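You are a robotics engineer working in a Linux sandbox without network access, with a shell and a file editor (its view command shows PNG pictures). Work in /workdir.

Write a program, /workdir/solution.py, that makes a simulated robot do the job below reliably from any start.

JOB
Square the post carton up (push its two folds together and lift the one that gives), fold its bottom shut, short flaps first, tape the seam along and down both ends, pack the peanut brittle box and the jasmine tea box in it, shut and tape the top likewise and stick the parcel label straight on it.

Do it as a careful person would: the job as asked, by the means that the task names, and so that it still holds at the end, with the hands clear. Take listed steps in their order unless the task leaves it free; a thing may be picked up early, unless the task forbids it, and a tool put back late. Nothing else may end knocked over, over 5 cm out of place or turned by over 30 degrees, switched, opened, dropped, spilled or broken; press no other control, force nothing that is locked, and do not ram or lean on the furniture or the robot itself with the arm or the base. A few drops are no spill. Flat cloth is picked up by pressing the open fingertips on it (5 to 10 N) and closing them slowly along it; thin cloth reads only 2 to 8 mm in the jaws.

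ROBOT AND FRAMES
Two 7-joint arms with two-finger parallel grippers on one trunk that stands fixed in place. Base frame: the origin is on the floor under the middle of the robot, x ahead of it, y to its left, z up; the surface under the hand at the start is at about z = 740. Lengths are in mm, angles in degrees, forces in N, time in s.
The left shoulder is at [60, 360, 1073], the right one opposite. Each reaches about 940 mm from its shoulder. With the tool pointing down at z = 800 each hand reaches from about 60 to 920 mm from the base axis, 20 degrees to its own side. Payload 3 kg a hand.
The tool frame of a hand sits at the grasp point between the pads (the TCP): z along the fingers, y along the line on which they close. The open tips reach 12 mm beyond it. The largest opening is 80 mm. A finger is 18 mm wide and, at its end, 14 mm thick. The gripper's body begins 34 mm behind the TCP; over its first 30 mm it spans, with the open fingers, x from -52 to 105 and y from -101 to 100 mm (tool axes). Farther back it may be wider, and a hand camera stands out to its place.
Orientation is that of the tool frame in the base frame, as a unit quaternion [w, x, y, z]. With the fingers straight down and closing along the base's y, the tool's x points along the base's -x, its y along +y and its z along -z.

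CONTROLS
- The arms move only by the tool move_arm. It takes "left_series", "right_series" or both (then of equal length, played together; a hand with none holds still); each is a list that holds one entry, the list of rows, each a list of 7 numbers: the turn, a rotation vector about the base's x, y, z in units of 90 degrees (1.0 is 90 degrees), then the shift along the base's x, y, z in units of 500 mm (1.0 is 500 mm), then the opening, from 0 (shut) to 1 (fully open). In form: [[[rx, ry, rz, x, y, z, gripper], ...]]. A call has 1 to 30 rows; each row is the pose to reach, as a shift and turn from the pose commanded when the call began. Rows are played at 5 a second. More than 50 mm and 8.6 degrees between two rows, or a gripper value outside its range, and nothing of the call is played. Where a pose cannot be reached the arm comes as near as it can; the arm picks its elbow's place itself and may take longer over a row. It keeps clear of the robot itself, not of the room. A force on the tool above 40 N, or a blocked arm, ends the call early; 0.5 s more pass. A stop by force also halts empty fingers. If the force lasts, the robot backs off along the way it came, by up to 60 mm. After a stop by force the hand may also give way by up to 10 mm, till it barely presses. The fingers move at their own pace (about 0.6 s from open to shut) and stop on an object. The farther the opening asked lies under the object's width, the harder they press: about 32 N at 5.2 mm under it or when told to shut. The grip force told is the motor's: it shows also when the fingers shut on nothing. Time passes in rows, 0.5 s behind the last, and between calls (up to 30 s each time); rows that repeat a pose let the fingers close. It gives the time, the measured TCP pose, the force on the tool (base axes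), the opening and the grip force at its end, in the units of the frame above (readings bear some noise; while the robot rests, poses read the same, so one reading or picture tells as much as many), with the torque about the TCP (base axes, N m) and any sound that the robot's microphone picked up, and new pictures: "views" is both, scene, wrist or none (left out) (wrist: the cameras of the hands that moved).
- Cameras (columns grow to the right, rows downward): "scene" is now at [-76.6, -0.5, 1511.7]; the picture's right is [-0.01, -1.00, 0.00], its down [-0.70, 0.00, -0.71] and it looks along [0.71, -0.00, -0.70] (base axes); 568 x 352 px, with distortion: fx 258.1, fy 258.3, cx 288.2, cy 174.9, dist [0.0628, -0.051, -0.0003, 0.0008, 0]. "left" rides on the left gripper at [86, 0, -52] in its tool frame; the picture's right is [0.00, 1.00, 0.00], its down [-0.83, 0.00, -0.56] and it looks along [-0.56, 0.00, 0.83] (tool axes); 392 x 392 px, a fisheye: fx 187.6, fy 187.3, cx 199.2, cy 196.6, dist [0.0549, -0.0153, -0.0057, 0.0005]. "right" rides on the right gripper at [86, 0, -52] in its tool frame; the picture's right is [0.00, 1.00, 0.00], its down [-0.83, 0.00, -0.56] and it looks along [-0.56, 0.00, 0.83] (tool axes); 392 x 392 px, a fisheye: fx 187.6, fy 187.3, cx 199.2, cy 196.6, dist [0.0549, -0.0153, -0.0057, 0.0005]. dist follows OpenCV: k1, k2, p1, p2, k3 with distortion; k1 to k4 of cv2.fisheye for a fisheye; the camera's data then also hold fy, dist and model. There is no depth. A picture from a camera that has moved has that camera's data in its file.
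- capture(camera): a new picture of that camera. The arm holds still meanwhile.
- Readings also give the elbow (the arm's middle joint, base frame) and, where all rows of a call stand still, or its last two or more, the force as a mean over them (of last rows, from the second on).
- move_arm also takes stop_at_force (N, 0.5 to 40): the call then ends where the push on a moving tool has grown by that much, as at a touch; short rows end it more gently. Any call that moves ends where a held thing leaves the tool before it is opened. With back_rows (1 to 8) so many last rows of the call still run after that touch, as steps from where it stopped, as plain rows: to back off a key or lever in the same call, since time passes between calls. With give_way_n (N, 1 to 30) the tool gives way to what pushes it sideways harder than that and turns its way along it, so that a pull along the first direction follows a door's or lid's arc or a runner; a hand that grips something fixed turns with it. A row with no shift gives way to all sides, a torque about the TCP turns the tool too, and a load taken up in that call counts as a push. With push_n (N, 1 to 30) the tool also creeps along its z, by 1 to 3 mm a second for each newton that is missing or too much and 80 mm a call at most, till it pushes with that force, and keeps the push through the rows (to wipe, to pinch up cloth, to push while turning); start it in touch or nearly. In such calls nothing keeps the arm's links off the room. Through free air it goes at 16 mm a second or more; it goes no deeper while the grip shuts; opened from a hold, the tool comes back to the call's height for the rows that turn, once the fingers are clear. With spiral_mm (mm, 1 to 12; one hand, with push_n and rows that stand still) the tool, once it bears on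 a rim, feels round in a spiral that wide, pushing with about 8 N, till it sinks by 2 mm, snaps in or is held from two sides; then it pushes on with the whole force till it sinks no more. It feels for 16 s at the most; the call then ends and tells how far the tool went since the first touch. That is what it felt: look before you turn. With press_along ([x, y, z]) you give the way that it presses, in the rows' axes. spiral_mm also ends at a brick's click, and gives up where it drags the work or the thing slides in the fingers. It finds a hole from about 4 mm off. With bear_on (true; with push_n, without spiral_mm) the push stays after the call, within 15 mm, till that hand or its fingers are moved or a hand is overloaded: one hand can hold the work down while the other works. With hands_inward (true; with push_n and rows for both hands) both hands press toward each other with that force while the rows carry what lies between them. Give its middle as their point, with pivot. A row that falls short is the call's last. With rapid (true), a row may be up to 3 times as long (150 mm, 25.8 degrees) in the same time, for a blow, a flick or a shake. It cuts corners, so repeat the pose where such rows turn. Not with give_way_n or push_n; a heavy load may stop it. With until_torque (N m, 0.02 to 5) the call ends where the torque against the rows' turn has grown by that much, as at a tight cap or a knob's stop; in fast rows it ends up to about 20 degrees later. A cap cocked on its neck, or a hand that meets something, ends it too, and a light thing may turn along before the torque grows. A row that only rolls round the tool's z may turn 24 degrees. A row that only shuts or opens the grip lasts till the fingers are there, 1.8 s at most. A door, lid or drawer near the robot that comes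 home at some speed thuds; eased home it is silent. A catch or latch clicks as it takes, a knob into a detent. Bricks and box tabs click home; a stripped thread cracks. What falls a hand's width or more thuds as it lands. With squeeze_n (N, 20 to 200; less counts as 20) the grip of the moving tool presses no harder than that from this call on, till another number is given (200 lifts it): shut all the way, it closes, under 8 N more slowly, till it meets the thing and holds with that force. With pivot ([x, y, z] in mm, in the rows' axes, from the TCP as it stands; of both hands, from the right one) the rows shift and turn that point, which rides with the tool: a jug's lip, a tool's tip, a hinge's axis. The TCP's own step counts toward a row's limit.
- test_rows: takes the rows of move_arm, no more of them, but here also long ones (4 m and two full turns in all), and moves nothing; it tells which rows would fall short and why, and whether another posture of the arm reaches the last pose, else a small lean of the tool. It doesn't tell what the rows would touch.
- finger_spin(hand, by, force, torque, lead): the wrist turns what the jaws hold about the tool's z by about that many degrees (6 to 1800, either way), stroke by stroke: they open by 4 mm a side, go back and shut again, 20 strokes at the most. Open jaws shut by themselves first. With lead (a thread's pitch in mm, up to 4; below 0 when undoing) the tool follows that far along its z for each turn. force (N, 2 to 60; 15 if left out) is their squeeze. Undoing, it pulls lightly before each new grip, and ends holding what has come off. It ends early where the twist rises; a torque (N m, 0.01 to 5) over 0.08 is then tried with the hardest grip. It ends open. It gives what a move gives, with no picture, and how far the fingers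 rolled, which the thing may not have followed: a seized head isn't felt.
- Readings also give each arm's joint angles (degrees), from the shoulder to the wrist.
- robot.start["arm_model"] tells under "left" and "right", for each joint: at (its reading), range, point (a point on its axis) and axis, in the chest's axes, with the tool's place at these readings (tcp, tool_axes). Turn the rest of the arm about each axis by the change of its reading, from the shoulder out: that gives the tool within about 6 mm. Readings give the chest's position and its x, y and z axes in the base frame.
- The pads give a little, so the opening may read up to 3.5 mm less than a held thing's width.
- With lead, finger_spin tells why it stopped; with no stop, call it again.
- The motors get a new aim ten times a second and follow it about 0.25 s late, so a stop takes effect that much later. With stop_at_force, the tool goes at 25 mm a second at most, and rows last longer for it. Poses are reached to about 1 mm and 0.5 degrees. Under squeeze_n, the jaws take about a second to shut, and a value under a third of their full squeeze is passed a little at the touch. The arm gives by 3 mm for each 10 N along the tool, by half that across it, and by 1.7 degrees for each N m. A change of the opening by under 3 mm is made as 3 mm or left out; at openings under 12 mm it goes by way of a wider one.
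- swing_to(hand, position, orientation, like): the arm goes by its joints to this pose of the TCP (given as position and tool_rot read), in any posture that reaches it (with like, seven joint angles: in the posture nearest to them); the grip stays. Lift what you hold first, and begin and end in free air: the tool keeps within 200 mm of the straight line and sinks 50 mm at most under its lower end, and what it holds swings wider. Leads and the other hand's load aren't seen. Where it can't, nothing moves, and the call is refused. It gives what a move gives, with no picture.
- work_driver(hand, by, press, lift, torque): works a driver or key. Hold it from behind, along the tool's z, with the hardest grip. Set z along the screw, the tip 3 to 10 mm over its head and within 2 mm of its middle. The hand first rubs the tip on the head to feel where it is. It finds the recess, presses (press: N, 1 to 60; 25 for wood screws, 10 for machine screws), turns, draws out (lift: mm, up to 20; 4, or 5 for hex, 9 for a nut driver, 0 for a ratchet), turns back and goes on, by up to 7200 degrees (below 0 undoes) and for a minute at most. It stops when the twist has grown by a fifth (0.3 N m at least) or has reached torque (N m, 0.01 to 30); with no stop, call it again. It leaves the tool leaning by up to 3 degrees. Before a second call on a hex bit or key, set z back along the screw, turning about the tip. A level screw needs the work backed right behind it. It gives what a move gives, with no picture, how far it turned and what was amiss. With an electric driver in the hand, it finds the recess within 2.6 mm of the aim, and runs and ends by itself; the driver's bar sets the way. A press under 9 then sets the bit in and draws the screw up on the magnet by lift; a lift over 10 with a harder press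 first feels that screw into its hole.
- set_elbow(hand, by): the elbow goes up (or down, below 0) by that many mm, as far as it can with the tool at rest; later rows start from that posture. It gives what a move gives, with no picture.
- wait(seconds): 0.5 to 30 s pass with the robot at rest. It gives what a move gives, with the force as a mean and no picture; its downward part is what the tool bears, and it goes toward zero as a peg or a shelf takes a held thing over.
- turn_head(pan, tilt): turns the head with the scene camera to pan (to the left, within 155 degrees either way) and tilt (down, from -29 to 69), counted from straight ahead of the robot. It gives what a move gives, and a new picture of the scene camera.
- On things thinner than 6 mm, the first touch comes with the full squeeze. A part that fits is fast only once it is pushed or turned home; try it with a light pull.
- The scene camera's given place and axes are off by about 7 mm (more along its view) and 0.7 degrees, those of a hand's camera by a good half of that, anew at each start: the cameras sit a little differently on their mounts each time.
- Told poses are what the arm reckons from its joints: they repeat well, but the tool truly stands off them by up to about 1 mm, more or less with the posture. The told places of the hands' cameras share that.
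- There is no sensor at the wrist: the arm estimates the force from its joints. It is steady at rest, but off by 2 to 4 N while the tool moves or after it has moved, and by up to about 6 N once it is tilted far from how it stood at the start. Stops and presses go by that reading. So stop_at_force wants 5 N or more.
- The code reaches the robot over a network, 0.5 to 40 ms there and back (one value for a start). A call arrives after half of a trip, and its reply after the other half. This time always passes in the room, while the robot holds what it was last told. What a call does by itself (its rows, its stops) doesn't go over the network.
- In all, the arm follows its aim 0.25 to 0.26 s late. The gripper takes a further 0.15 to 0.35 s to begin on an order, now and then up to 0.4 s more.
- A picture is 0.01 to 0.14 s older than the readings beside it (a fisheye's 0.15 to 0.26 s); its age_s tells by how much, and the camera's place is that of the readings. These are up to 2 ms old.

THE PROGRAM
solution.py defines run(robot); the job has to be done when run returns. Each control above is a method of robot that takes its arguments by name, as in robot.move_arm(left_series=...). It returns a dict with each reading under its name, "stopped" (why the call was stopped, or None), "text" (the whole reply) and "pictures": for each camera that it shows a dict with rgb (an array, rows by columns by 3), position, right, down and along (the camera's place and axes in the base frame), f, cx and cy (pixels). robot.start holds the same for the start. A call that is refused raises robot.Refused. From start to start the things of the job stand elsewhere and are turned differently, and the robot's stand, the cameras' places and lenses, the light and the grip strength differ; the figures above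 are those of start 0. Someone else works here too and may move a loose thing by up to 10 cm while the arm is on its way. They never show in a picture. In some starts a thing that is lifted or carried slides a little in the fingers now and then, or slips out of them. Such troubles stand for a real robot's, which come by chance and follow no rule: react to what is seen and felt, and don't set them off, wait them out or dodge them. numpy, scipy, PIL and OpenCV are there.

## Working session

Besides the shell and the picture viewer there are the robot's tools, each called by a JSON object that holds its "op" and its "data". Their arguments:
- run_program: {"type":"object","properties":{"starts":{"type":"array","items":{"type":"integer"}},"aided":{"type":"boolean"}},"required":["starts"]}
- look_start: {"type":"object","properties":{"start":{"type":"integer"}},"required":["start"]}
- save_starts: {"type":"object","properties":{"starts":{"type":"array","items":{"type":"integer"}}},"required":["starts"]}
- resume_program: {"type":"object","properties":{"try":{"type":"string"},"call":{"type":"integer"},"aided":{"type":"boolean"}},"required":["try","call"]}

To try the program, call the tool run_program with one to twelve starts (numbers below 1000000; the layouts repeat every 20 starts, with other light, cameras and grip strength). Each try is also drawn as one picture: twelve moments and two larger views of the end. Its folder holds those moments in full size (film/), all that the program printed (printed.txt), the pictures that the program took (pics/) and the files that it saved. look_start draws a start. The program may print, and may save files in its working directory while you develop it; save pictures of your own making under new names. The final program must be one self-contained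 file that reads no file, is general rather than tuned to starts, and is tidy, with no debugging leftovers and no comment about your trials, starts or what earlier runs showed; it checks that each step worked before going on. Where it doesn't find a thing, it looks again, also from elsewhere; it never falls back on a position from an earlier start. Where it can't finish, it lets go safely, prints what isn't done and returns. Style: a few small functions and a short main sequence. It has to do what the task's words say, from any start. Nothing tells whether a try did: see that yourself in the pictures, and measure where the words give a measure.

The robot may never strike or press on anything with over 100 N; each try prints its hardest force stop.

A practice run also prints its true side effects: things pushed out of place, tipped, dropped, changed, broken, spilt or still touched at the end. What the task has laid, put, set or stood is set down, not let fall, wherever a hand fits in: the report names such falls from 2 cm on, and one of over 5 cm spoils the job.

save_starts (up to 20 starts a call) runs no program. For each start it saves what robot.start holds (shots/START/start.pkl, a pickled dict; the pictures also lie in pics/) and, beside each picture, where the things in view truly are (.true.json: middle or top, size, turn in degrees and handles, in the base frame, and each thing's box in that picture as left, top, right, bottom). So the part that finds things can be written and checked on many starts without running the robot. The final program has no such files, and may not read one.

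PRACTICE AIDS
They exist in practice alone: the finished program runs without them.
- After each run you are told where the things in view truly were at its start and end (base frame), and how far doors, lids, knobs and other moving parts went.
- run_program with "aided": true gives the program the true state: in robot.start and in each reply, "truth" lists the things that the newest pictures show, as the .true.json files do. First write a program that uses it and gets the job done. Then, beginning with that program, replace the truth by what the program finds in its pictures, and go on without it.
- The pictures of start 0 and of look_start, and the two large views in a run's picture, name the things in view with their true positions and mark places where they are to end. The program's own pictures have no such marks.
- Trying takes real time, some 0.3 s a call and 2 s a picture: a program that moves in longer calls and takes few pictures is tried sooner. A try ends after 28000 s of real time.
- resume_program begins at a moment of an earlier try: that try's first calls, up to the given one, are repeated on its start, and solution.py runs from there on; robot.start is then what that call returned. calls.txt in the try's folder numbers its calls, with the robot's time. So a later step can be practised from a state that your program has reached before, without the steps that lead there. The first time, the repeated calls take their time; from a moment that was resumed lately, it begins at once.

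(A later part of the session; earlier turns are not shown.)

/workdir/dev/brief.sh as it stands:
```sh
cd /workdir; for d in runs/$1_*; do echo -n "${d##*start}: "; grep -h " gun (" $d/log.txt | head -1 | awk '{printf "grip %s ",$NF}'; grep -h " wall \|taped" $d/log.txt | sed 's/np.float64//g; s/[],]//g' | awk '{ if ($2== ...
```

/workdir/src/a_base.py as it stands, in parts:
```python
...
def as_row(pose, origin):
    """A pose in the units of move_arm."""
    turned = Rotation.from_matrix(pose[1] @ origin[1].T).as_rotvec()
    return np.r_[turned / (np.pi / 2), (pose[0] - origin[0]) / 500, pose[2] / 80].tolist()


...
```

{"op": "run_program", "data": {"starts": [202,209,212,213,214,215,216,217,218,219,220,221], "aided": true}}

```text
start 202: the program ran to its end; ended at 1108 s after 548 calls; force stops 0; side effects: none; picture: runs/126_start202/film.png
truly, at the start (base frame, mm): post carton middle [592.0, -225.0, 742.0], turned -90.0 degrees; peanut brittle box middle [471.0, -29.0, 758.0], turned 86.0 degrees; post carton inside top [547.0, -225.0, 818.0], turned -90.0 degrees; jasmine tea box middle [509.0, 124.0, 760.0], turned -20.0 degrees; parcel label middle [667.0, 30.0, 815.0], turned -90.0 degrees; label feeder middle [693.0, 30.0, 777.0], turned -90.0 degrees; post carton back wall middle [592.0, -375.0, 751.0], turned to 178.0 degrees (shut 90.0, open 0.0); post carton back top flap middle [681.0, -375.0, 751.0], turned to 0.0 degrees (shut 90.0, open 0.0); post carton back bottom flap middle [503.0, -375.0, 751.0], turned to 0.0 degrees (shut 90.0, open 0.0); post carton left wall middle [592.0, -190.0, 748.0], turned to 2.0 degrees (shut 90.0, open 0.0); post carton front top flap middle [681.0, -225.0, 742.0], turned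 to 0.0 degrees (shut 90.0, open 0.0); post carton front bottom flap middle [503.0, -225.0, 742.0], turned to 0.0 degrees (shut 90.0, open 0.0); post carton left top flap middle [677.0, -190.0, 748.0], turned to 0.0 degrees (shut 90.0, open 0.0); post carton left bottom flap middle [507.0, -190.0, 748.0], turned to 0.0 degrees (shut 90.0, open 0.0); red tape gun middle [601.0, -636.0, 769.0], turned 10.0 degrees; leaflet middle [941.0, -300.0, 873.0], turned -90.0 degrees
truly, at the end (base frame, mm): post carton middle [614.0, -315.0, 792.0], turned -173.0 degrees; parcel label middle [598.0, -209.0, 845.0], turned -84.0 degrees; red tape gun middle [604.0, -638.0, 769.0], turned 10.0 degrees; post carton right top flap middle [532.0, -247.0, 839.0], turned to 89.8 degrees (shut 90.0, open 0.0)
truly, parts that move: post carton back wall turns from 90 (shut) to 0 (open) degrees: 178 at the start, 46.8 to 178 on the way, 90.2 at the end; post carton back top flap turns from 90 (shut) to 0 (open) degrees: 0 at the start, -60.9 to 90.3 on the way, 90.2 at the end; post carton back bottom flap turns from 90 (shut) to 0 (open) degrees: 0 at the start, -2.1 to 90.3 on the way, 90 at the end; post carton left wall turns from 90 (shut) to 0 (open) degrees: 2 at the start, 2 to 133.2 on the way, 89.8 at the end; post carton front top flap turns from 90 (shut) to 0 (open) degrees: 0 at the start, -62.8 to 90.3 on the way, 90.2 at the end; post carton front bottom flap turns from 90 (shut) to 0 (open) degrees: 0 at the start, -1.5 to 90.3 on the way, 90 at the end; post carton left top flap turns from 90 (shut) to 0 (open) degrees: 0 at the start, -0.1 to 122.3 on the way, 89.8 at the end; post carton left bottom flap turns from 90 (shut) to 0 (open) degrees: 0 at the start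, 0 to 120 on the way, 89.7 at the end
#548 DONE 1107.5

start 209: the program ran to its end; ended at 1155 s after 585 calls; force stops 0; side effects: none; picture: runs/126_start209/film.png
truly, at the start (base frame, mm): post carton middle [569.0, -109.0, 742.0], turned -100.0 degrees; peanut brittle box middle [418.0, 150.0, 758.0], turned 177.0 degrees; post carton inside top [525.0, -101.0, 818.0], turned -100.0 degrees; jasmine tea box middle [503.0, 292.0, 760.0], turned -157.0 degrees; parcel label middle [584.0, 135.0, 815.0], turned -94.0 degrees; post carton back wall middle [542.0, -257.0, 751.0], turned to 178.0 degrees (shut 90.0, open 0.0); post carton back top flap middle [630.0, -273.0, 751.0], turned to 0.0 degrees (shut 90.0, open 0.0); post carton back bottom flap middle [455.0, -241.0, 751.0], turned to 0.0 degrees (shut 90.0, open 0.0); post carton front top flap middle [656.0, -125.0, 742.0], turned to 0.0 degrees (shut 90.0, open 0.0); post carton left wall middle [575.0, -75.0, 748.0], turned to 2.0 degrees (shut 90.0, open 0.0); post carton left top flap middle [659.0, -90.0, 748.0], turned to 0.0 degrees (shut 90.0, open 0.0); post carton front bottom flap middle [482.0, -93.0, 742.0], turned to 0.0 degrees (shut 90.0, open 0.0); post carton left bottom flap middle [492.0, -59.0, 748.0], turned to 0.0 degrees (shut 90.0, open 0.0); label feeder middle [610.0, 133.0, 777.0], turned -94.0 degrees; leaflet middle [824.0, -150.0, 873.0], turned -92.0 degrees; red tape gun middle [499.0, -435.0, 769.0], turned -6.0 degrees
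truly, at the end (base frame, mm): post carton middle [561.0, -291.0, 792.0], turned -167.0 degrees; parcel label middle [538.0, -187.0, 845.0], turned -77.0 degrees; red tape gun middle [498.0, -436.0, 769.0], turned -5.0 degrees; post carton right top flap middle [472.0, -232.0, 839.0], turned to 89.8 degrees (shut 90.0, open 0.0); post carton front top flap middle [552.0, -254.0, 843.0], turned to 90.1 degrees (shut 90.0, open 0.0)
truly, parts that move: post carton back wall turns from 90 (shut) to 0 (open) degrees: 178 at the start, 46.7 to 178 on the way, 90.2 at the end; post carton back top flap turns from 90 (shut) to 0 (open) degrees: 0 at the start, -61.2 to 90.3 on the way, 90.2 at the end; post carton back bottom flap turns from 90 (shut) to 0 (open) degrees: 0 at the start, -2.1 to 90.3 on the way, 90 at the end; post carton front top flap turns from 90 (shut) to 0 (open) degrees: 0 at the start, -63.1 to 90.3 on the way, 90.1 at the end; post carton left wall turns from 90 (shut) to 0 (open) degrees: 2 at the start, 2 to 133.3 on the way, 89.8 at the end; post carton left top flap turns from 90 (shut) to 0 (open) degrees: 0 at the start, -0.2 to 122.5 on the way, 89.8 at the end; post carton front bottom flap turns from 90 (shut) to 0 (open) degrees: 0 at the start, -1.5 to 90.3 on the way, 90 at the end; post carton left bottom flap turns from 90 (shut) to 0 (open) degrees: 0 at the start, 0 to 121.8 on the way, 89.7 at the end
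#585 DONE 1155.2

start 212: the program ran to its end; ended at 879 s after 365 calls; force stops 0; side effects: none; picture: runs/126_start212/film.png
truly, at the start (base frame, mm): post carton middle [607.0, -178.0, 742.0], turned -95.0 degrees; peanut brittle box middle [595.0, 42.0, 758.0], turned 167.0 degrees; post carton inside top [563.0, -174.0, 818.0], turned -95.0 degrees; jasmine tea box middle [639.0, 143.0, 760.0], turned 43.0 degrees; parcel label middle [785.0, 123.0, 815.0], turned -80.0 degrees; post carton back bottom flap middle [506.0, -320.0, 751.0], turned to 0.0 degrees (shut 90.0, open 0.0); post carton back wall middle [594.0, -327.0, 751.0], turned to 178.0 degrees (shut 90.0, open 0.0); post carton front bottom flap middle [519.0, -170.0, 742.0], turned to 0.0 degrees (shut 90.0, open 0.0); post carton left bottom flap middle [526.0, -136.0, 748.0], turned to 0.0 degrees (shut 90.0, open 0.0); post carton left wall middle [610.0, -143.0, 748.0], turned to 2.0 degrees (shut 90.0, open 0.0); post carton back top flap middle [683.0, -335.0, 751.0], turned to 0.0 degrees (shut 90.0, open 0.0); label feeder middle [811.0, 127.0, 777.0], turned -80.0 degrees; post carton front top flap middle [696.0, -186.0, 742.0], turned to 0.0 degrees (shut 90.0, open 0.0); post carton left top flap middle [695.0, -151.0, 748.0], turned to 0.0 degrees (shut 90.0, open 0.0); red tape gun middle [682.0, -542.0, 769.0], turned 23.0 degrees
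truly, at the end (base frame, mm): post carton middle [531.0, -220.0, 742.0], turned -90.0 degrees; peanut brittle box middle [595.0, 42.0, 758.0], turned 167.0 degrees; post carton inside top [486.0, -220.0, 818.0], turned -90.0 degrees; jasmine tea box middle [639.0, 143.0, 760.0], turned 43.0 degrees; parcel label middle [785.0, 123.0, 815.0], turned -80.0 degrees; post carton back bottom flap middle [442.0, -370.0, 751.0], turned to 0.0 degrees (shut 90.0, open 0.0); post carton back wall middle [531.0, -370.0, 751.0], turned to 177.9 degrees (shut 90.0, open 0.0)
truly, parts that move: post carton back bottom flap turns from 90 (shut) to 0 (open) degrees: 0 at the start, 0 to 0 on the way, 0 at the end; post carton back wall turns from 90 (shut) to 0 (open) degrees: 178 at the start, 121 to 178 on the way, 177.9 at the end; post carton front bottom flap turns from 90 (shut) to 0 (open) degrees: 0 at the start, 0 to 0.1 on the way, 0.1 at the end; post carton left bottom flap turns from 90 (shut) to 0 (open) degrees: 0 at the start, 0 to 0 on the way, 0 at the end; post carton left wall turns from 90 (shut) to 0 (open) degrees: 2 at the start, 2 to 59 on the way, 2.1 at the end; post carton back top flap turns from 90 (shut) to 0 (open) degrees: 0 at the start, 0 to 0 on the way, 0 at the end; post carton front top flap turns from 90 (shut) to 0 (open) degrees: 0 at the start, 0 to 0.1 on the way, 0.1 at the end; post carton left top flap turns from 90 (shut) to 0 (open) degrees: 0 at the start, 0 to 0 on the way, 0 at the end
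#110 Backing off: the carton's walls do not stand
#198 Backing off: the carton's walls do not stand
#273 Backing off: the carton's walls do not stand
#361 Backing off: the carton's walls do not stand
#365 NOT DONE square the carton up

start 213: the program ran to its end; ended at 653 s after 345 calls; force stops 0; side effects: none; picture: runs/126_start213/film.png
truly, at the start (base frame, mm): peanut brittle box middle [540.0, -72.0, 758.0], turned -21.0 degrees; post carton inside top [571.0, -302.0, 818.0], turned -87.0 degrees; jasmine tea box middle [554.0, 116.0, 760.0], turned -18.0 degrees; parcel label middle [695.0, -13.0, 815.0], turned -69.0 degrees; post carton front bottom flap middle [527.0, -304.0, 742.0], turned to 0.0 degrees (shut 90.0, open 0.0); post carton left bottom flap middle [529.0, -269.0, 748.0], turned to 0.0 degrees (shut 90.0, open 0.0); post carton back bottom flap middle [536.0, -454.0, 751.0], turned to 0.0 degrees (shut 90.0, open 0.0); post carton left wall middle [614.0, -264.0, 748.0], turned to 2.0 degrees (shut 90.0, open 0.0); post carton back wall middle [625.0, -449.0, 751.0], turned to 178.0 degrees (shut 90.0, open 0.0); label feeder middle [719.0, -4.0, 777.0], turned -69.0 degrees; post carton left top flap middle [699.0, -259.0, 748.0], turned to 0.0 degrees (shut 90.0, open 0.0)
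truly, at the end (base frame, mm): post carton middle [599.0, -316.0, 866.0], turned 5.0 degrees; peanut brittle box middle [467.0, 41.0, 758.0], turned -20.0 degrees; post carton inside top [592.0, -239.0, 911.0], turned 5.0 degrees; jasmine tea box middle [554.0, 116.0, 760.0], turned -18.0 degrees; parcel label middle [695.0, -13.0, 815.0], turned -69.0 degrees; post carton left bottom flap middle [519.0, -245.0, 913.0], turned to 90.0 degrees (shut 90.0, open 0.0); post carton front bottom flap middle [595.0, -278.0, 917.0], turned to 90.3 degrees (shut 90.0, open 0.0); post carton left wall middle [481.0, -248.0, 866.0], turned to 89.8 degrees (shut 90.0, open 0.0); red tape gun middle [613.0, -659.0, 769.0], turned 18.0 degrees
truly, parts that move: post carton front bottom flap turns from 90 (shut) to 0 (open) degrees: 0 at the start, -1.5 to 90.3 on the way, 90.3 at the end; post carton left bottom flap turns from 90 (shut) to 0 (open) degrees: 0 at the start, 0 to 121.3 on the way, 90 at the end; post carton back bottom flap turns from 90 (shut) to 0 (open) degrees: 0 at the start, -2.1 to 90.3 on the way, 90.3 at the end; post carton left wall turns from 90 (shut) to 0 (open) degrees: 2 at the start, 2 to 132.9 on the way, 89.8 at the end; post carton back wall turns from 90 (shut) to 0 (open) degrees: 178 at the start, 47.1 to 178 on the way, 90.2 at the end; post carton left top flap turns from 90 (shut) to 0 (open) degrees: 0 at the start, 0 to 0 on the way, 0 at the end; post carton back top flap turns from 90 (shut) to 0 (open) degrees: 0 at the start, -1.8 to 2.8 on the way, 0.8 at the end; post carton front top flap turns from 90 (shut) to 0 (open) degrees: 0 at the start, 0 to 3.4 on the way, 0.9 at the end
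#46 Backing off: the peanut brittle box is not between the fingers
#230 Backing off: stopped in row 20 (right hand): the held thing left the tool; the commanded pose is now the measured one
#248 Backing off: the tape gun is not between the fingers
#293 Backing off: stopped in row 8 (right hand): the held thing left the tool; the commanded pose is now the measured one
#338 Backing off: stopped in row 6 (right hand): the held thing left the tool; the commanded pose is now the measured one
#345 NOT DONE shut and tape the bottom

start 214: the program ran to its end; ended at 1101 s after 550 calls; force stops 0; side effects: none; picture: runs/126_start214/film.png
truly, at the start (base frame, mm): post carton middle [592.0, -275.0, 742.0], turned -90.0 degrees; peanut brittle box middle [436.0, -30.0, 758.0], turned 89.0 degrees; post carton inside top [548.0, -275.0, 818.0], turned -90.0 degrees; jasmine tea box middle [548.0, 25.0, 760.0], turned -169.0 degrees; parcel label middle [667.0, -20.0, 815.0], turned -90.0 degrees; label feeder middle [693.0, -20.0, 777.0], turned -90.0 degrees; post carton front bottom flap middle [503.0, -275.0, 742.0], turned to 0.0 degrees (shut 90.0, open 0.0); post carton back bottom flap middle [503.0, -425.0, 751.0], turned to 0.0 degrees (shut 90.0, open 0.0); post carton left bottom flap middle [507.0, -240.0, 748.0], turned to 0.0 degrees (shut 90.0, open 0.0); post carton left wall middle [592.0, -240.0, 748.0], turned to 2.0 degrees (shut 90.0, open 0.0); post carton back wall middle [592.0, -425.0, 751.0], turned to 178.0 degrees (shut 90.0, open 0.0); post carton left top flap middle [677.0, -240.0, 748.0], turned to 0.0 degrees (shut 90.0, open 0.0); post carton front top flap middle [681.0, -275.0, 742.0], turned to 0.0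 degrees (shut 90.0, open 0.0); post carton back top flap middle [681.0, -425.0, 751.0], turned to 0.0 degrees (shut 90.0, open 0.0)
truly, at the end (base frame, mm): post carton middle [614.0, -316.0, 792.0], turned -173.0 degrees; parcel label middle [604.0, -212.0, 845.0], turned -83.0 degrees; red tape gun middle [602.0, -686.0, 769.0], turned 10.0 degrees; post carton right top flap middle [532.0, -249.0, 839.0], turned to 89.8 degrees (shut 90.0, open 0.0)
truly, parts that move: post carton front bottom flap turns from 90 (shut) to 0 (open) degrees: 0 at the start, -0.2 to 90.3 on the way, 90 at the end; post carton back bottom flap turns from 90 (shut) to 0 (open) degrees: 0 at the start, -2.1 to 90.3 on the way, 90 at the end; post carton left bottom flap turns from 90 (shut) to 0 (open) degrees: 0 at the start, 0 to 120.2 on the way, 89.7 at the end; post carton left wall turns from 90 (shut) to 0 (open) degrees: 2 at the start, 2 to 133.7 on the way, 89.8 at the end; post carton back wall turns from 90 (shut) to 0 (open) degrees: 178 at the start, 46.3 to 178 on the way, 90.2 at the end; post carton left top flap turns from 90 (shut) to 0 (open) degrees: 0 at the start, 0 to 124.5 on the way, 89.8 at the end; post carton front top flap turns from 90 (shut) to 0 (open) degrees: 0 at the start, -63 to 90.3 on the way, 90.1 at the end; post carton back top flap turns from 90 (shut) to 0 (open) degrees: 0 at the start, -60.8 to 90.3 on the way, 90.2 at the end
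#550 DONE 1101.4

start 215: the program ran to its end; ended at 1185 s after 591 calls; force stops 0; side effects: none; picture: runs/126_start215/film.png
truly, at the start (base frame, mm): post carton middle [632.0, -263.0, 742.0], turned -74.0 degrees; peanut brittle box middle [564.0, -52.0, 758.0], turned -21.0 degrees; post carton inside top [589.0, -276.0, 818.0], turned -74.0 degrees; jasmine tea box middle [552.0, 80.0, 760.0], turned 7.0 degrees; parcel label middle [728.0, -17.0, 815.0], turned -79.0 degrees; post carton back bottom flap middle [589.0, -432.0, 751.0], turned to 0.0 degrees (shut 90.0, open 0.0); post carton front bottom flap middle [547.0, -288.0, 742.0], turned to 0.0 degrees (shut 90.0, open 0.0); post carton left bottom flap middle [541.0, -253.0, 748.0], turned to 0.0 degrees (shut 90.0, open 0.0); post carton back wall middle [674.0, -407.0, 751.0], turned to 178.0 degrees (shut 90.0, open 0.0); post carton left wall middle [622.0, -230.0, 748.0], turned to 2.0 degrees (shut 90.0, open 0.0); label feeder middle [753.0, -13.0, 777.0], turned -79.0 degrees; post carton back top flap middle [759.0, -382.0, 751.0], turned to 0.0 degrees (shut 90.0, open 0.0); red tape gun middle [630.0, -636.0, 769.0], turned 4.0 degrees; post carton front top flap middle [717.0, -238.0, 742.0], turned to 0.0 degrees (shut 90.0, open 0.0); post carton left top flap middle [704.0, -206.0, 748.0], turned to 0.0 degrees (shut 90.0, open 0.0)
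truly, at the end (base frame, mm): post carton middle [615.0, -312.0, 792.0], turned -173.0 degrees; parcel label middle [598.0, -207.0, 845.0], turned -83.0 degrees; post carton right top flap middle [532.0, -245.0, 839.0], turned to 89.8 degrees (shut 90.0, open 0.0)
truly, parts that move: post carton back bottom flap turns from 90 (shut) to 0 (open) degrees: 0 at the start, -2.1 to 90.3 on the way, 90 at the end; post carton front bottom flap turns from 90 (shut) to 0 (open) degrees: 0 at the start, -1.5 to 90.3 on the way, 90 at the end; post carton left bottom flap turns from 90 (shut) to 0 (open) degrees: 0 at the start, 0 to 120.4 on the way, 89.7 at the end; post carton back wall turns from 90 (shut) to 0 (open) degrees: 178 at the start, 47.2 to 178 on the way, 90.2 at the end; post carton left wall turns from 90 (shut) to 0 (open) degrees: 2 at the start, 2 to 132.8 on the way, 89.8 at the end; post carton back top flap turns from 90 (shut) to 0 (open) degrees: 0 at the start, -61.6 to 90.3 on the way, 90.1 at the end; post carton front top flap turns from 90 (shut) to 0 (open) degrees: 0 at the start, -62.4 to 90.3 on the way, 90.1 at the end; post carton left top flap turns from 90 (shut) to 0 (open) degrees: 0 at the start, 0 to 123.2 on the way, 89.8 at the end
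#324 Backing off: stopped (left hand): the held thing left the tool; the commanded pose is now the measured one
#591 DONE 1185.3

start 216: the program ran to its end; ended at 1200 s after 604 calls; force stops 0; side effects: none; picture: runs/126_start216/film.png
truly, at the start (base frame, mm): peanut brittle box middle [580.0, 50.0, 758.0], turned 161.0 degrees; post carton inside top [610.0, -160.0, 818.0], turned -95.0 degrees; jasmine tea box middle [602.0, 135.0, 760.0], turned -3.0 degrees; parcel label middle [767.0, 80.0, 815.0], turned -90.0 degrees; post carton back bottom flap middle [552.0, -305.0, 751.0], turned to 0.0 degrees (shut 90.0, open 0.0); post carton back wall middle [640.0, -314.0, 751.0], turned to 178.0 degrees (shut 90.0, open 0.0); post carton front bottom flap middle [566.0, -156.0, 742.0], turned to 0.0 degrees (shut 90.0, open 0.0); post carton left bottom flap middle [573.0, -122.0, 748.0], turned to 0.0 degrees (shut 90.0, open 0.0); post carton back top flap middle [729.0, -322.0, 751.0], turned to 0.0 degrees (shut 90.0, open 0.0); post carton left wall middle [658.0, -130.0, 748.0], turned to 2.0 degrees (shut 90.0, open 0.0); post carton left top flap middle [742.0, -137.0, 748.0], turned to 0.0 degrees (shut 90.0, open 0.0); red tape gun middle [701.0, -586.0, 769.0], turned 10.0 degrees; label feeder middle [793.0, 80.0, 777.0], turned -90.0 degrees
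truly, at the end (base frame, mm): post carton middle [581.0, -304.0, 792.0], turned -163.0 degrees; parcel label middle [550.0, -205.0, 845.0], turned -74.0 degrees; post carton right top flap middle [489.0, -252.0, 839.0], turned to 89.8 degrees (shut 90.0, open 0.0); post carton front top flap middle [570.0, -267.0, 843.0], turned to 90.1 degrees (shut 90.0, open 0.0); post carton right wall middle [452.0, -262.0, 792.0], turned to 89.8 degrees (shut 90.0, open 0.0)
truly, parts that move: post carton back bottom flap turns from 90 (shut) to 0 (open) degrees: 0 at the start, -2.1 to 90.3 on the way, 90 at the end; post carton back wall turns from 90 (shut) to 0 (open) degrees: 178 at the start, 47.2 to 178 on the way, 90.2 at the end; post carton front bottom flap turns from 90 (shut) to 0 (open) degrees: 0 at the start, -1.5 to 90.3 on the way, 90 at the end; post carton left bottom flap turns from 90 (shut) to 0 (open) degrees: 0 at the start, 0 to 122.2 on the way, 89.7 at the end; post carton back top flap turns from 90 (shut) to 0 (open) degrees: 0 at the start, -61.9 to 90.3 on the way, 90.1 at the end; post carton left wall turns from 90 (shut) to 0 (open) degrees: 2 at the start, 2 to 132.8 on the way, 89.8 at the end; post carton left top flap turns from 90 (shut) to 0 (open) degrees: 0 at the start, -0.2 to 124.1 on the way, 89.8 at the end; post carton front top flap turns from 90 (shut) to 0 (open) degrees: 0 at the start, -62.4 to 90.3 on the way, 90.1 at the end
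#324 Backing off: stopped (left hand): the held thing left the tool; the commanded pose is now the measured one
#604 DONE 1200.3

start 217: the program ran to its end; ended at 1165 s after 581 calls; force stops 0; side effects: none; picture: runs/126_start217/film.png
truly, at the start (base frame, mm): post carton middle [568.0, -318.0, 742.0], turned -92.0 degrees; peanut brittle box middle [529.0, -88.0, 758.0], turned -25.0 degrees; post carton inside top [523.0, -316.0, 818.0], turned -92.0 degrees; jasmine tea box middle [524.0, 17.0, 760.0], turned -83.0 degrees; parcel label middle [662.0, 17.0, 815.0], turned -69.0 degrees; post carton back bottom flap middle [473.0, -464.0, 751.0], turned to 0.0 degrees (shut 90.0, open 0.0); label feeder middle [686.0, 26.0, 777.0], turned -69.0 degrees; post carton front bottom flap middle [479.0, -314.0, 742.0], turned to 0.0 degrees (shut 90.0, open 0.0); post carton left bottom flap middle [484.0, -279.0, 748.0], turned to 0.0 degrees (shut 90.0, open 0.0); post carton back wall middle [562.0, -467.0, 751.0], turned to 178.0 degrees (shut 90.0, open 0.0); post carton left wall middle [569.0, -283.0, 748.0], turned to 2.0 degrees (shut 90.0, open 0.0); post carton back top flap middle [651.0, -471.0, 751.0], turned to 0.0 degrees (shut 90.0, open 0.0); post carton front top flap middle [657.0, -321.0, 742.0], turned to 0.0 degrees (shut 90.0, open 0.0); post carton left top flap middle [654.0, -286.0, 748.0], turned to 0.0 degrees (shut 90.0, open 0.0); leaflet middle [895.0, -268.0, 873.0], turned -92.0 degrees
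truly, at the end (base frame, mm): post carton middle [609.0, -315.0, 792.0], turned -172.0 degrees; parcel label middle [598.0, -208.0, 845.0], turned -81.0 degrees; post carton right top flap middle [526.0, -249.0, 839.0], turned to 89.8 degrees (shut 90.0, open 0.0)
truly, parts that move: post carton back bottom flap turns from 90 (shut) to 0 (open) degrees: 0 at the start, -2.2 to 90.3 on the way, 90 at the end; post carton front bottom flap turns from 90 (shut) to 0 (open) degrees: 0 at the start, -1.5 to 90.3 on the way, 90 at the end; post carton left bottom flap turns from 90 (shut) to 0 (open) degrees: 0 at the start, 0 to 121.3 on the way, 89.7 at the end; post carton back wall turns from 90 (shut) to 0 (open) degrees: 178 at the start, 47 to 178 on the way, 90.1 at the end; post carton left wall turns from 90 (shut) to 0 (open) degrees: 2 at the start, 2 to 133 on the way, 89.9 at the end; post carton back top flap turns from 90 (shut) to 0 (open) degrees: 0 at the start, -60.5 to 90.3 on the way, 90.2 at the end; post carton front top flap turns from 90 (shut) to 0 (open) degrees: 0 at the start, -63 to 90.3 on the way, 90.1 at the end; post carton left top flap turns from 90 (shut) to 0 (open) degrees: 0 at the start, -0.1 to 124.7 on the way, 89.8 at the end
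#581 DONE 1164.5

start 218: the program ran to its end; ended at 1146 s after 584 calls; force stops 0; side effects: none; picture: runs/126_start218/film.png
truly, at the start (base frame, mm): post carton middle [620.0, -99.0, 742.0], turned -96.0 degrees; peanut brittle box middle [409.0, 51.0, 758.0], turned 112.0 degrees; post carton inside top [575.0, -95.0, 818.0], turned -96.0 degrees; jasmine tea box middle [398.0, 187.0, 760.0], turned -109.0 degrees; parcel label middle [532.0, 170.0, 815.0], turned -65.0 degrees; post carton back bottom flap middle [516.0, -240.0, 751.0], turned to 0.0 degrees (shut 90.0, open 0.0); post carton front bottom flap middle [531.0, -91.0, 742.0], turned to 0.0 degrees (shut 90.0, open 0.0); post carton back wall middle [605.0, -249.0, 751.0], turned to 178.0 degrees (shut 90.0, open 0.0); post carton left bottom flap middle [539.0, -56.0, 748.0], turned to 0.0 degrees (shut 90.0, open 0.0); post carton left wall middle [623.0, -64.0, 748.0], turned to 2.0 degrees (shut 90.0, open 0.0); label feeder middle [555.0, 181.0, 777.0], turned -65.0 degrees; post carton back top flap middle [693.0, -257.0, 751.0], turned to 0.0 degrees (shut 90.0, open 0.0); post carton front top flap middle [708.0, -108.0, 742.0], turned to 0.0 degrees (shut 90.0, open 0.0); post carton left top flap middle [708.0, -73.0, 748.0], turned to 0.0 degrees (shut 90.0, open 0.0); red tape gun middle [529.0, -521.0, 769.0], turned 5.0 degrees; leaflet middle [910.0, -151.0, 873.0], turned -91.0 degrees
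truly, at the end (base frame, mm): post carton middle [615.0, -313.0, 792.0], turned -173.0 degrees; parcel label middle [606.0, -207.0, 845.0], turned -83.0 degrees; red tape gun middle [531.0, -521.0, 769.0], turned 5.0 degrees; label feeder middle [555.0, 181.0, 777.0], turned -65.0 degrees; post carton right top flap middle [533.0, -245.0, 839.0], turned to 89.8 degrees (shut 90.0, open 0.0)
truly, parts that move: post carton back bottom flap turns from 90 (shut) to 0 (open) degrees: 0 at the start, -2.1 to 90.3 on the way, 90 at the end; post carton front bottom flap turns from 90 (shut) to 0 (open) degrees: 0 at the start, -1.5 to 90.3 on the way, 90 at the end; post carton back wall turns from 90 (shut) to 0 (open) degrees: 178 at the start, 47.2 to 178 on the way, 90.2 at the end; post carton left bottom flap turns from 90 (shut) to 0 (open) degrees: 0 at the start, 0 to 121.3 on the way, 89.7 at the end; post carton left wall turns from 90 (shut) to 0 (open) degrees: 2 at the start, 2 to 132.8 on the way, 89.8 at the end; post carton back top flap turns from 90 (shut) to 0 (open) degrees: 0 at the start, -61.1 to 90.3 on the way, 90.2 at the end; post carton front top flap turns from 90 (shut) to 0 (open) degrees: 0 at the start, -61.7 to 90.3 on the way, 90.2 at the end; post carton left top flap turns from 90 (shut) to 0 (open) degrees: 0 at the start, 0 to 122.9 on the way, 89.8 at the end
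#46 Backing off: the jasmine tea box is not between the fingers
#584 DONE 1145.7

start 219: the program ran to its end; ended at 1127 s after 563 calls; force stops 0; side effects: none; picture: runs/126_start219/film.png
truly, at the start (base frame, mm): post carton middle [642.0, -225.0, 742.0], turned -90.0 degrees; peanut brittle box middle [614.0, 32.0, 758.0], turned -96.0 degrees; post carton inside top [597.0, -225.0, 818.0], turned -90.0 degrees; jasmine tea box middle [525.0, 179.0, 760.0], turned 162.0 degrees; parcel label middle [717.0, 30.0, 815.0], turned -90.0 degrees; post carton back bottom flap middle [553.0, -375.0, 751.0], turned to 0.0 degrees (shut 90.0, open 0.0); post carton front bottom flap middle [553.0, -225.0, 742.0], turned to 0.0 degrees (shut 90.0, open 0.0); post carton back wall middle [642.0, -375.0, 751.0], turned to 178.0 degrees (shut 90.0, open 0.0); post carton left bottom flap middle [557.0, -190.0, 748.0], turned to 0.0 degrees (shut 90.0, open 0.0); post carton left wall middle [642.0, -190.0, 748.0], turned to 2.0 degrees (shut 90.0, open 0.0); post carton back top flap middle [731.0, -375.0, 751.0], turned to 0.0 degrees (shut 90.0, open 0.0); post carton front top flap middle [731.0, -225.0, 742.0], turned to 0.0 degrees (shut 90.0, open 0.0); post carton left top flap middle [727.0, -190.0, 748.0], turned to 0.0 degrees (shut 90.0, open 0.0); label feeder middle [743.0, 30.0, 777.0], turned -90.0 degrees; red tape gun middle [651.0, -636.0, 769.0], turned 10.0 degrees; leaflet middle [991.0, -300.0, 873.0], turned -90.0 degrees
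truly, at the end (base frame, mm): post carton middle [608.0, -312.0, 792.0], turned -174.0 degrees; parcel label middle [594.0, -206.0, 845.0], turned -84.0 degrees; post carton right top flap middle [526.0, -244.0, 839.0], turned to 89.8 degrees (shut 90.0, open 0.0)
truly, parts that move: post carton back bottom flap turns from 90 (shut) to 0 (open) degrees: 0 at the start, -2.1 to 90.3 on the way, 90 at the end; post carton front bottom flap turns from 90 (shut) to 0 (open) degrees: 0 at the start, -1.5 to 90.3 on the way, 90 at the end; post carton back wall turns from 90 (shut) to 0 (open) degrees: 178 at the start, 47.5 to 178 on the way, 90.2 at the end; post carton left bottom flap turns from 90 (shut) to 0 (open) degrees: 0 at the start, 0 to 120.5 on the way, 89.7 at the end; post carton left wall turns from 90 (shut) to 0 (open) degrees: 2 at the start, 2 to 132.5 on the way, 89.8 at the end; post carton back top flap turns from 90 (shut) to 0 (open) degrees: 0 at the start, -60.7 to 90.3 on the way, 90.1 at the end; post carton front top flap turns from 90 (shut) to 0 (open) degrees: 0 at the start, -62.1 to 90.3 on the way, 90.1 at the end; post carton left top flap turns from 90 (shut) to 0 (open) degrees: 0 at the start, 0 to 123 on the way, 89.8 at the end
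#563 DONE 1126.9

start 220: the program ran to its end; ended at 1197 s after 597 calls; force stops 0; side effects: none; picture: runs/126_start220/film.png
truly, at the start (base frame, mm): post carton middle [706.0, -93.0, 742.0], turned -101.0 degrees; peanut brittle box middle [680.0, 133.0, 758.0], turned 58.0 degrees; post carton inside top [662.0, -85.0, 818.0], turned -101.0 degrees; jasmine tea box middle [794.0, 287.0, 760.0], turned 18.0 degrees; parcel label middle [789.0, 157.0, 815.0], turned -81.0 degrees; post carton back bottom flap middle [591.0, -224.0, 751.0], turned to 0.0 degrees (shut 90.0, open 0.0); post carton front bottom flap middle [618.0, -76.0, 742.0], turned to 0.0 degrees (shut 90.0, open 0.0); post carton left bottom flap middle [629.0, -43.0, 748.0], turned to 0.0 degrees (shut 90.0, open 0.0); post carton back wall middle [678.0, -240.0, 751.0], turned to 178.0 degrees (shut 90.0, open 0.0); label feeder middle [815.0, 161.0, 777.0], turned -81.0 degrees; post carton left wall middle [712.0, -58.0, 748.0], turned to 2.0 degrees (shut 90.0, open 0.0); post carton back top flap middle [766.0, -256.0, 751.0], turned to 0.0 degrees (shut 90.0, open 0.0); post carton front top flap middle [793.0, -109.0, 742.0], turned to 0.0 degrees (shut 90.0, open 0.0); post carton left top flap middle [796.0, -74.0, 748.0], turned to 0.0 degrees (shut 90.0, open 0.0)
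truly, at the end (base frame, mm): post carton middle [616.0, -312.0, 792.0], turned -172.0 degrees; post carton inside top [606.0, -236.0, 748.0], turned -172.0 degrees; parcel label middle [605.0, -206.0, 845.0], turned -82.0 degrees; post carton right top flap middle [533.0, -245.0, 839.0], turned to 89.8 degrees (shut 90.0, open 0.0)
truly, parts that move: post carton back bottom flap turns from 90 (shut) to 0 (open) degrees: 0 at the start, -2.1 to 90.3 on the way, 90 at the end; post carton front bottom flap turns from 90 (shut) to 0 (open) degrees: 0 at the start, -1.5 to 90.3 on the way, 90 at the end; post carton left bottom flap turns from 90 (shut) to 0 (open) degrees: 0 at the start, 0 to 120.9 on the way, 89.7 at the end; post carton back wall turns from 90 (shut) to 0 (open) degrees: 178 at the start, 47 to 178 on the way, 90.2 at the end; post carton left wall turns from 90 (shut) to 0 (open) degrees: 2 at the start, 2 to 133 on the way, 89.8 at the end; post carton back top flap turns from 90 (shut) to 0 (open) degrees: 0 at the start, -62.2 to 90.3 on the way, 90.2 at the end; post carton front top flap turns from 90 (shut) to 0 (open) degrees: 0 at the start, -62 to 90.3 on the way, 90.2 at the end; post carton left top flap turns from 90 (shut) to 0 (open) degrees: 0 at the start, -0.1 to 123.4 on the way, 89.8 at the end
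#597 DONE 1196.8

start 221: the program ran to its end; ended at 1132 s after 572 calls; force stops 0; side effects: none; picture: runs/126_start221/film.png
truly, at the start (base frame, mm): post carton middle [507.0, -301.0, 742.0], turned -95.0 degrees; peanut brittle box middle [493.0, -20.0, 758.0], turned -157.0 degrees; post carton inside top [463.0, -297.0, 818.0], turned -95.0 degrees; jasmine tea box middle [443.0, 147.0, 760.0], turned -24.0 degrees; parcel label middle [639.0, 0.0, 815.0], turned -73.0 degrees; label feeder middle [664.0, 8.0, 777.0], turned -73.0 degrees; post carton back bottom flap middle [407.0, -443.0, 751.0], turned to 0.0 degrees (shut 90.0, open 0.0); post carton front bottom flap middle [419.0, -294.0, 742.0], turned to 0.0 degrees (shut 90.0, open 0.0); post carton left bottom flap middle [426.0, -259.0, 748.0], turned to 0.0 degrees (shut 90.0, open 0.0); post carton back wall middle [495.0, -450.0, 751.0], turned to 178.0 degrees (shut 90.0, open 0.0); post carton left wall middle [510.0, -266.0, 748.0], turned to 2.0 degrees (shut 90.0, open 0.0); post carton back top flap middle [584.0, -458.0, 751.0], turned to 0.0 degrees (shut 90.0, open 0.0); post carton front top flap middle [596.0, -308.0, 742.0], turned to 0.0 degrees (shut 90.0, open 0.0); post carton left top flap middle [595.0, -273.0, 748.0], turned to 0.0 degrees (shut 90.0, open 0.0); leaflet middle [825.0, -314.0, 873.0], turned -109.0 degrees
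truly, at the end (base frame, mm): post carton middle [565.0, -300.0, 792.0], turned -169.0 degrees; parcel label middle [540.0, -195.0, 845.0], turned -79.0 degrees; post carton right top flap middle [477.0, -240.0, 839.0], turned to 89.8 degrees (shut 90.0, open 0.0); post carton front top flap middle [557.0, -263.0, 843.0], turned to 90.1 degrees (shut 90.0, open 0.0)
truly, parts that move: post carton back bottom flap turns from 90 (shut) to 0 (open) degrees: 0 at the start, -1.9 to 90.3 on the way, 90 at the end; post carton front bottom flap turns from 90 (shut) to 0 (open) degrees: 0 at the start, -1.5 to 90.3 on the way, 90 at the end; post carton left bottom flap turns from 90 (shut) to 0 (open) degrees: 0 at the start, 0 to 120 on the way, 89.7 at the end; post carton back wall turns from 90 (shut) to 0 (open) degrees: 178 at the start, 46.9 to 178 on the way, 90.2 at the end; post carton left wall turns from 90 (shut) to 0 (open) degrees: 2 at the start, 2 to 133.1 on the way, 89.8 at the end; post carton back top flap turns from 90 (shut) to 0 (open) degrees: 0 at the start, -62.5 to 90.3 on the way, 90.1 at the end; post carton front top flap turns from 90 (shut) to 0 (open) degrees: 0 at the start, -63.3 to 90.3 on the way, 90.1 at the end; post carton left top flap turns from 90 (shut) to 0 (open) degrees: 0 at the start, -0.1 to 123.5 on the way, 89.8 at the end
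#572 DONE 1132.5
```

```bash
cd /workdir; sh dev/brief.sh 126
```

```text
202: grip 25.9 w-124 t1.85 t1.64 w-124 t1.66 t1.69 ((-3.3), (31.2), (-0.1)) 
209: grip 23.7 w-118 t2.00 t1.54 w-124 t1.74 t1.62 ((0.5), (30.4), (0.5)) 
212: 
213: grip 21.9 w-125 
214: grip 32.7 w-126 t1.96 t1.67 w-124 t1.77 t1.62 ((2.8), (27.3), (0.4)) 
215: grip 20.7 w-126 t2.05 t1.68 w-126 t1.49 t1.66 ((-2.3), (30.0), (-0.2)) 
216: grip 31.7 w-124 t1.86 t1.56 w-125 t1.84 t1.66 ((-0.4), (27.1), (-0.2)) 
217: grip 38.5 w-128 t1.49 t1.38 w-129 t1.18 t1.59 ((4.7), (31.2), (0.6)) 
218: grip 30.4 w-124 t1.56 t1.52 w-125 t1.60 t1.52 ((3.8), (30.2), (0.2)) 
219: grip 25.5 w-125 t1.94 t1.69 w-127 t1.47 t1.77 ((0.1), (27.7), (-1.1)) 
220: grip 42.4 w-127 t1.84 t1.57 w-125 t1.33 t1.70 ((2.8), (28.7), (0.5)) 
221: grip 35.5 w-124 t1.80 t1.47 w-122 t1.56 t1.49 ((-1.5), (31.0), (-0.4)) 
```

```bash
cd /workdir/runs/126_start212; cut -c1-170 log.txt | head -40; awk '$1>=44 && $1<=78' joints.txt | sed 's/L \[[^]]*\]/L/; s/R \[[^]]*\]/R/; s/move_arm//' | cut -c1-150
```

```text
#0 STEP 0 look round
#6   see card radi [ 578.7 -231.6   -4.1    1.9] 0.99 [[563.0, -174.0, -95.0]]
#19   see card fish [ 600.  -257.6   -5.1    1.9] 0.88 [[563.0, -174.0, -95.0]]
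#19   cal [-0.2  1.6 -4.2  0.   0.3  0.3] [ 600.6 -253.7   -5.4    2. ] 1.00
#30   cal [ 3.  -1.5  3.9  0.   0.1  0.4] [ 600.7 -253.8   -5.4    2.1] 0.89
#31   cal [ 2.6 -1.8 11.6  0.9  0.8  0.5] [ 600.7 -253.8   -5.4    2. ] 1.00
#32   see yellow radi [596.1  42.2 167.1] 1.00 [595.  42. 167.]
#32   see green radi [640.7 140.5  45. ] 0.97 [639. 143.  43.]
#32   see gun radi [ 681.1 -538.6   24.6] 0.70 
#32   see white radi [783.7 121.1  10.4] 1.00 [785. 123. -80.]
#32 STEP 1 move the gun out of the way
#34   see gun fish [ 683.7 -542.2   22.3] 0.83 [ 682. -542.   23.]
#34 STEP 2 make room for the work
#34 work {'bottom': (array([ 595., -240.,    0.]), np.float64(7.0)), 'top': (array([ 595., -240.,    0.]), np.float64(7.0))}
#37   see yellow fish [597.   41.  167.6] 1.00 [595.  42. 167.]
#39   see green fish [640.8 140.5  42.5] 0.95 [639. 143.  43.]
#41 STEP 3 square the carton up
#45   see card fish [ 601.5 -254.5   -5.4    3.1] 1.00 [[563.0, -174.0, -95.0]]
#55   see card fish [ 531.5 -288.6   -0.2    3.6] 0.98 [[486.0, -213.0, -90.0]]
#80   see card fish [ 533.  -304.6   -0.8    3.6] 0.98 [[489.0, -228.0, -91.0]]
#90   see card fish [ 529.5 -290.8   -0.3    3.8] 1.00 [[485.0, -214.0, -90.0]]
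#110 Backing off: the carton's walls do not stand
#118   see card fish [ 531.4 -300.2   -0.7    4. ] 1.00 [[487.0, -224.0, -90.0]]
#143   see card fish [ 533.2 -310.    -1.4    3.8] 0.98 [[490.0, -233.0, -91.0]]
#153   see card fish [ 530.6 -290.9    0.2    3.2] 0.99 [[485.0, -215.0, -90.0]]
#178   see card fish [ 531.3 -298.9   -0.2    4.2] 1.00 [[487.0, -223.0, -90.0]]
#198 Backing off: the carton's walls do not stand
#206   see card fish [ 532.3 -304.9   -0.4    3.2] 0.99 [[488.0, -228.0, -90.0]]
#216   see card fish [ 530.1 -290.4    0.     3.2] 1.00 [[485.0, -214.0, -90.0]]
#241   see card fish [ 532.5 -297.4   -0.6    3.5] 0.99 [[488.0, -220.0, -90.0]]
#266   see card fish [ 532.9 -306.2   -1.3    3.7] 0.98 [[489.0, -229.0, -91.0]]
#273 Backing off: the carton's walls do not stand
#281   see card fish [ 530.1 -290.3   -0.1    3.7] 0.99 [[485.0, -214.0, -90.0]]
#306   see card fish [ 532.1 -300.9   -1.     3.1] 0.97 [[488.0, -223.0, -91.0]]
#331   see card fish [ 532.7 -308.9   -1.2    3. ] 0.95 [[489.0, -231.0, -91.0]]
#341   see card fish [ 529.9 -289.7   -0.5    3.8] 1.00 [[485.0, -213.0, -90.0]]
#361 Backing off: the carton's walls do not stand
#365 NOT DONE square the carton up
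44  L [379, 329, 1120] F[0, 0, 0] w80.1 R [594, -323, 1050] F[0, 0, 0] w80.1  
46  L [617, -90, 869] F[-1, 0, 0] w0.0 R [588, -384, 870] F[0, 0, 0] w0.0  
47  L [617, -89, 771] F[0, 0, 1] w0.0 R [589, -384, 772] F[0, 0, 0] w0.0  
48  L [618, -90, 761] F[-1, 1, 6] w0.0 R [589, -384, 763] F[-3, -1, 10] w0.0  
49  L [531, -125, 761] F[1, 1, 4] w0.0 R [532, -419, 764] F[4, 1, 9] w0.0  
50  L [530, -124, 860] F[0, 0, 0] w0.0 R [529, -419, 859] F[0, 0, -2] w0.0  
51  L [530, -124, 1090] F[-1, 0, 0] w0.0 R [529, -419, 860] F[0, 0, -1] w0.0  
52 swing_to L [379, 330, 1120] F[0, 0, 0] w0.0 R [529, -419, 859] F[0, 0, 0] w0.0  
53  L [380, 330, 1120] F[0, 0, 0] w0.0 R [529, -420, 990] F[0, 0, -1] w0.0  
54  L [380, 330, 1120] F[-1, -1, 0] w0.0 R [530, -360, 1050] F[-1, 0, 0] w79.4  
56  L [532, -88, 843] F[-1, 0, 0] w0.0 R [530, -489, 845] F[1, 1, 0] w0.0  
57  L [532, -88, 764] F[-1, 0, 0] w0.0 R [530, -489, 765] F[0, 1, 0] w0.0  
58  L [532, -89, 754] F[-1, 0, 0] w0.0 R [530, -489, 755] F[2, 0, 1] w0.0  
59  L [532, -87, 753] F[0, 1, 0] w0.0 R [530, -472, 755] F[0, 0, -1] w0.0 stopped in row 9 (right hand): the force on the tool changed 
60  L [535, -88, 753] F[-2, 28, 7] w0.0 R [530, -472, 769] F[0, -26, 1] w0.0  
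61  L [532, -157, 757] F[0, 4, 1] w0.0 R [531, -478, 879] F[0, -2, -1] w0.0  
62  L [532, -93, 755] F[0, 0, 0] w0.0 R [531, -478, 793] F[0, 1, 1] w0.0  
63  L [532, -93, 755] F[-1, 0, 0] w0.0 R [530, -443, 823] F[0, 0, 1] w70.4  
64  L [532, -93, 754] F[-1, 0, 0] w0.0 R [530, -434, 792] F[0, 0, 0] w70.4  
65  L [532, -106, 761] F[0, 0, 0] w0.0 R [530, -434, 792] F[0, 0, 0] w70.4  
66  L [532, -166, 763] F[0, -1, 4] w0.0 R [531, -409, 891] F[1, -1, 0] w70.4  
67  L [532, -136, 763] F[-1, -4, 5] w0.0 R [531, -358, 897] F[0, -2, 0] w70.4  
68  L [532, 14, 1011] F[-1, -1, 0] w0.0 R [531, -358, 897] F[0, 1, 0] w70.4  
69  L [533, 13, 1011] F[-1, 0, 0] w0.0 R [532, -273, 860] F[0, 0, 0] w70.4  
70  L [533, 13, 1011] F[-1, 0, 0] w0.0 R [531, -361, 903] F[-1, 1, 0] w70.4  
71  L [533, 13, 1011] F[0, 0, 0] w0.0 R [532, -273, 861] F[0, -1, 0] w70.4  
72  L [533, 13, 1011] F[0, 1, 0] w0.0 R [531, -360, 902] F[1, 1, 0] w70.4  
73  L [533, 13, 1011] F[0, 0, 0] w0.0 R [531, -414, 956] F[-1, 0, -2] w70.4  
74  L [533, 13, 1090] F[-1, 0, 0] w0.0 R [531, -414, 956] F[0, 0, -1] w70.4  
75 swing_to L [379, 330, 1120] F[0, 0, 0] w0.0 R [531, -414, 956] F[0, 0, -1] w70.4  
76  L [380, 329, 1120] F[0, 0, 0] w0.0 R [531, -414, 990] F[0, 0, -2] w70.4  
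77  L [380, 329, 1120] F[0, 0, 0] w0.0 R [531, -414, 989] F[0, 1, -2] w80.1  
78 swing_to L [380, 329, 1120] F[-1, 0, 0] w0.0 R [531, -358, 1050] F[0, 1, 0] w80.1  
```

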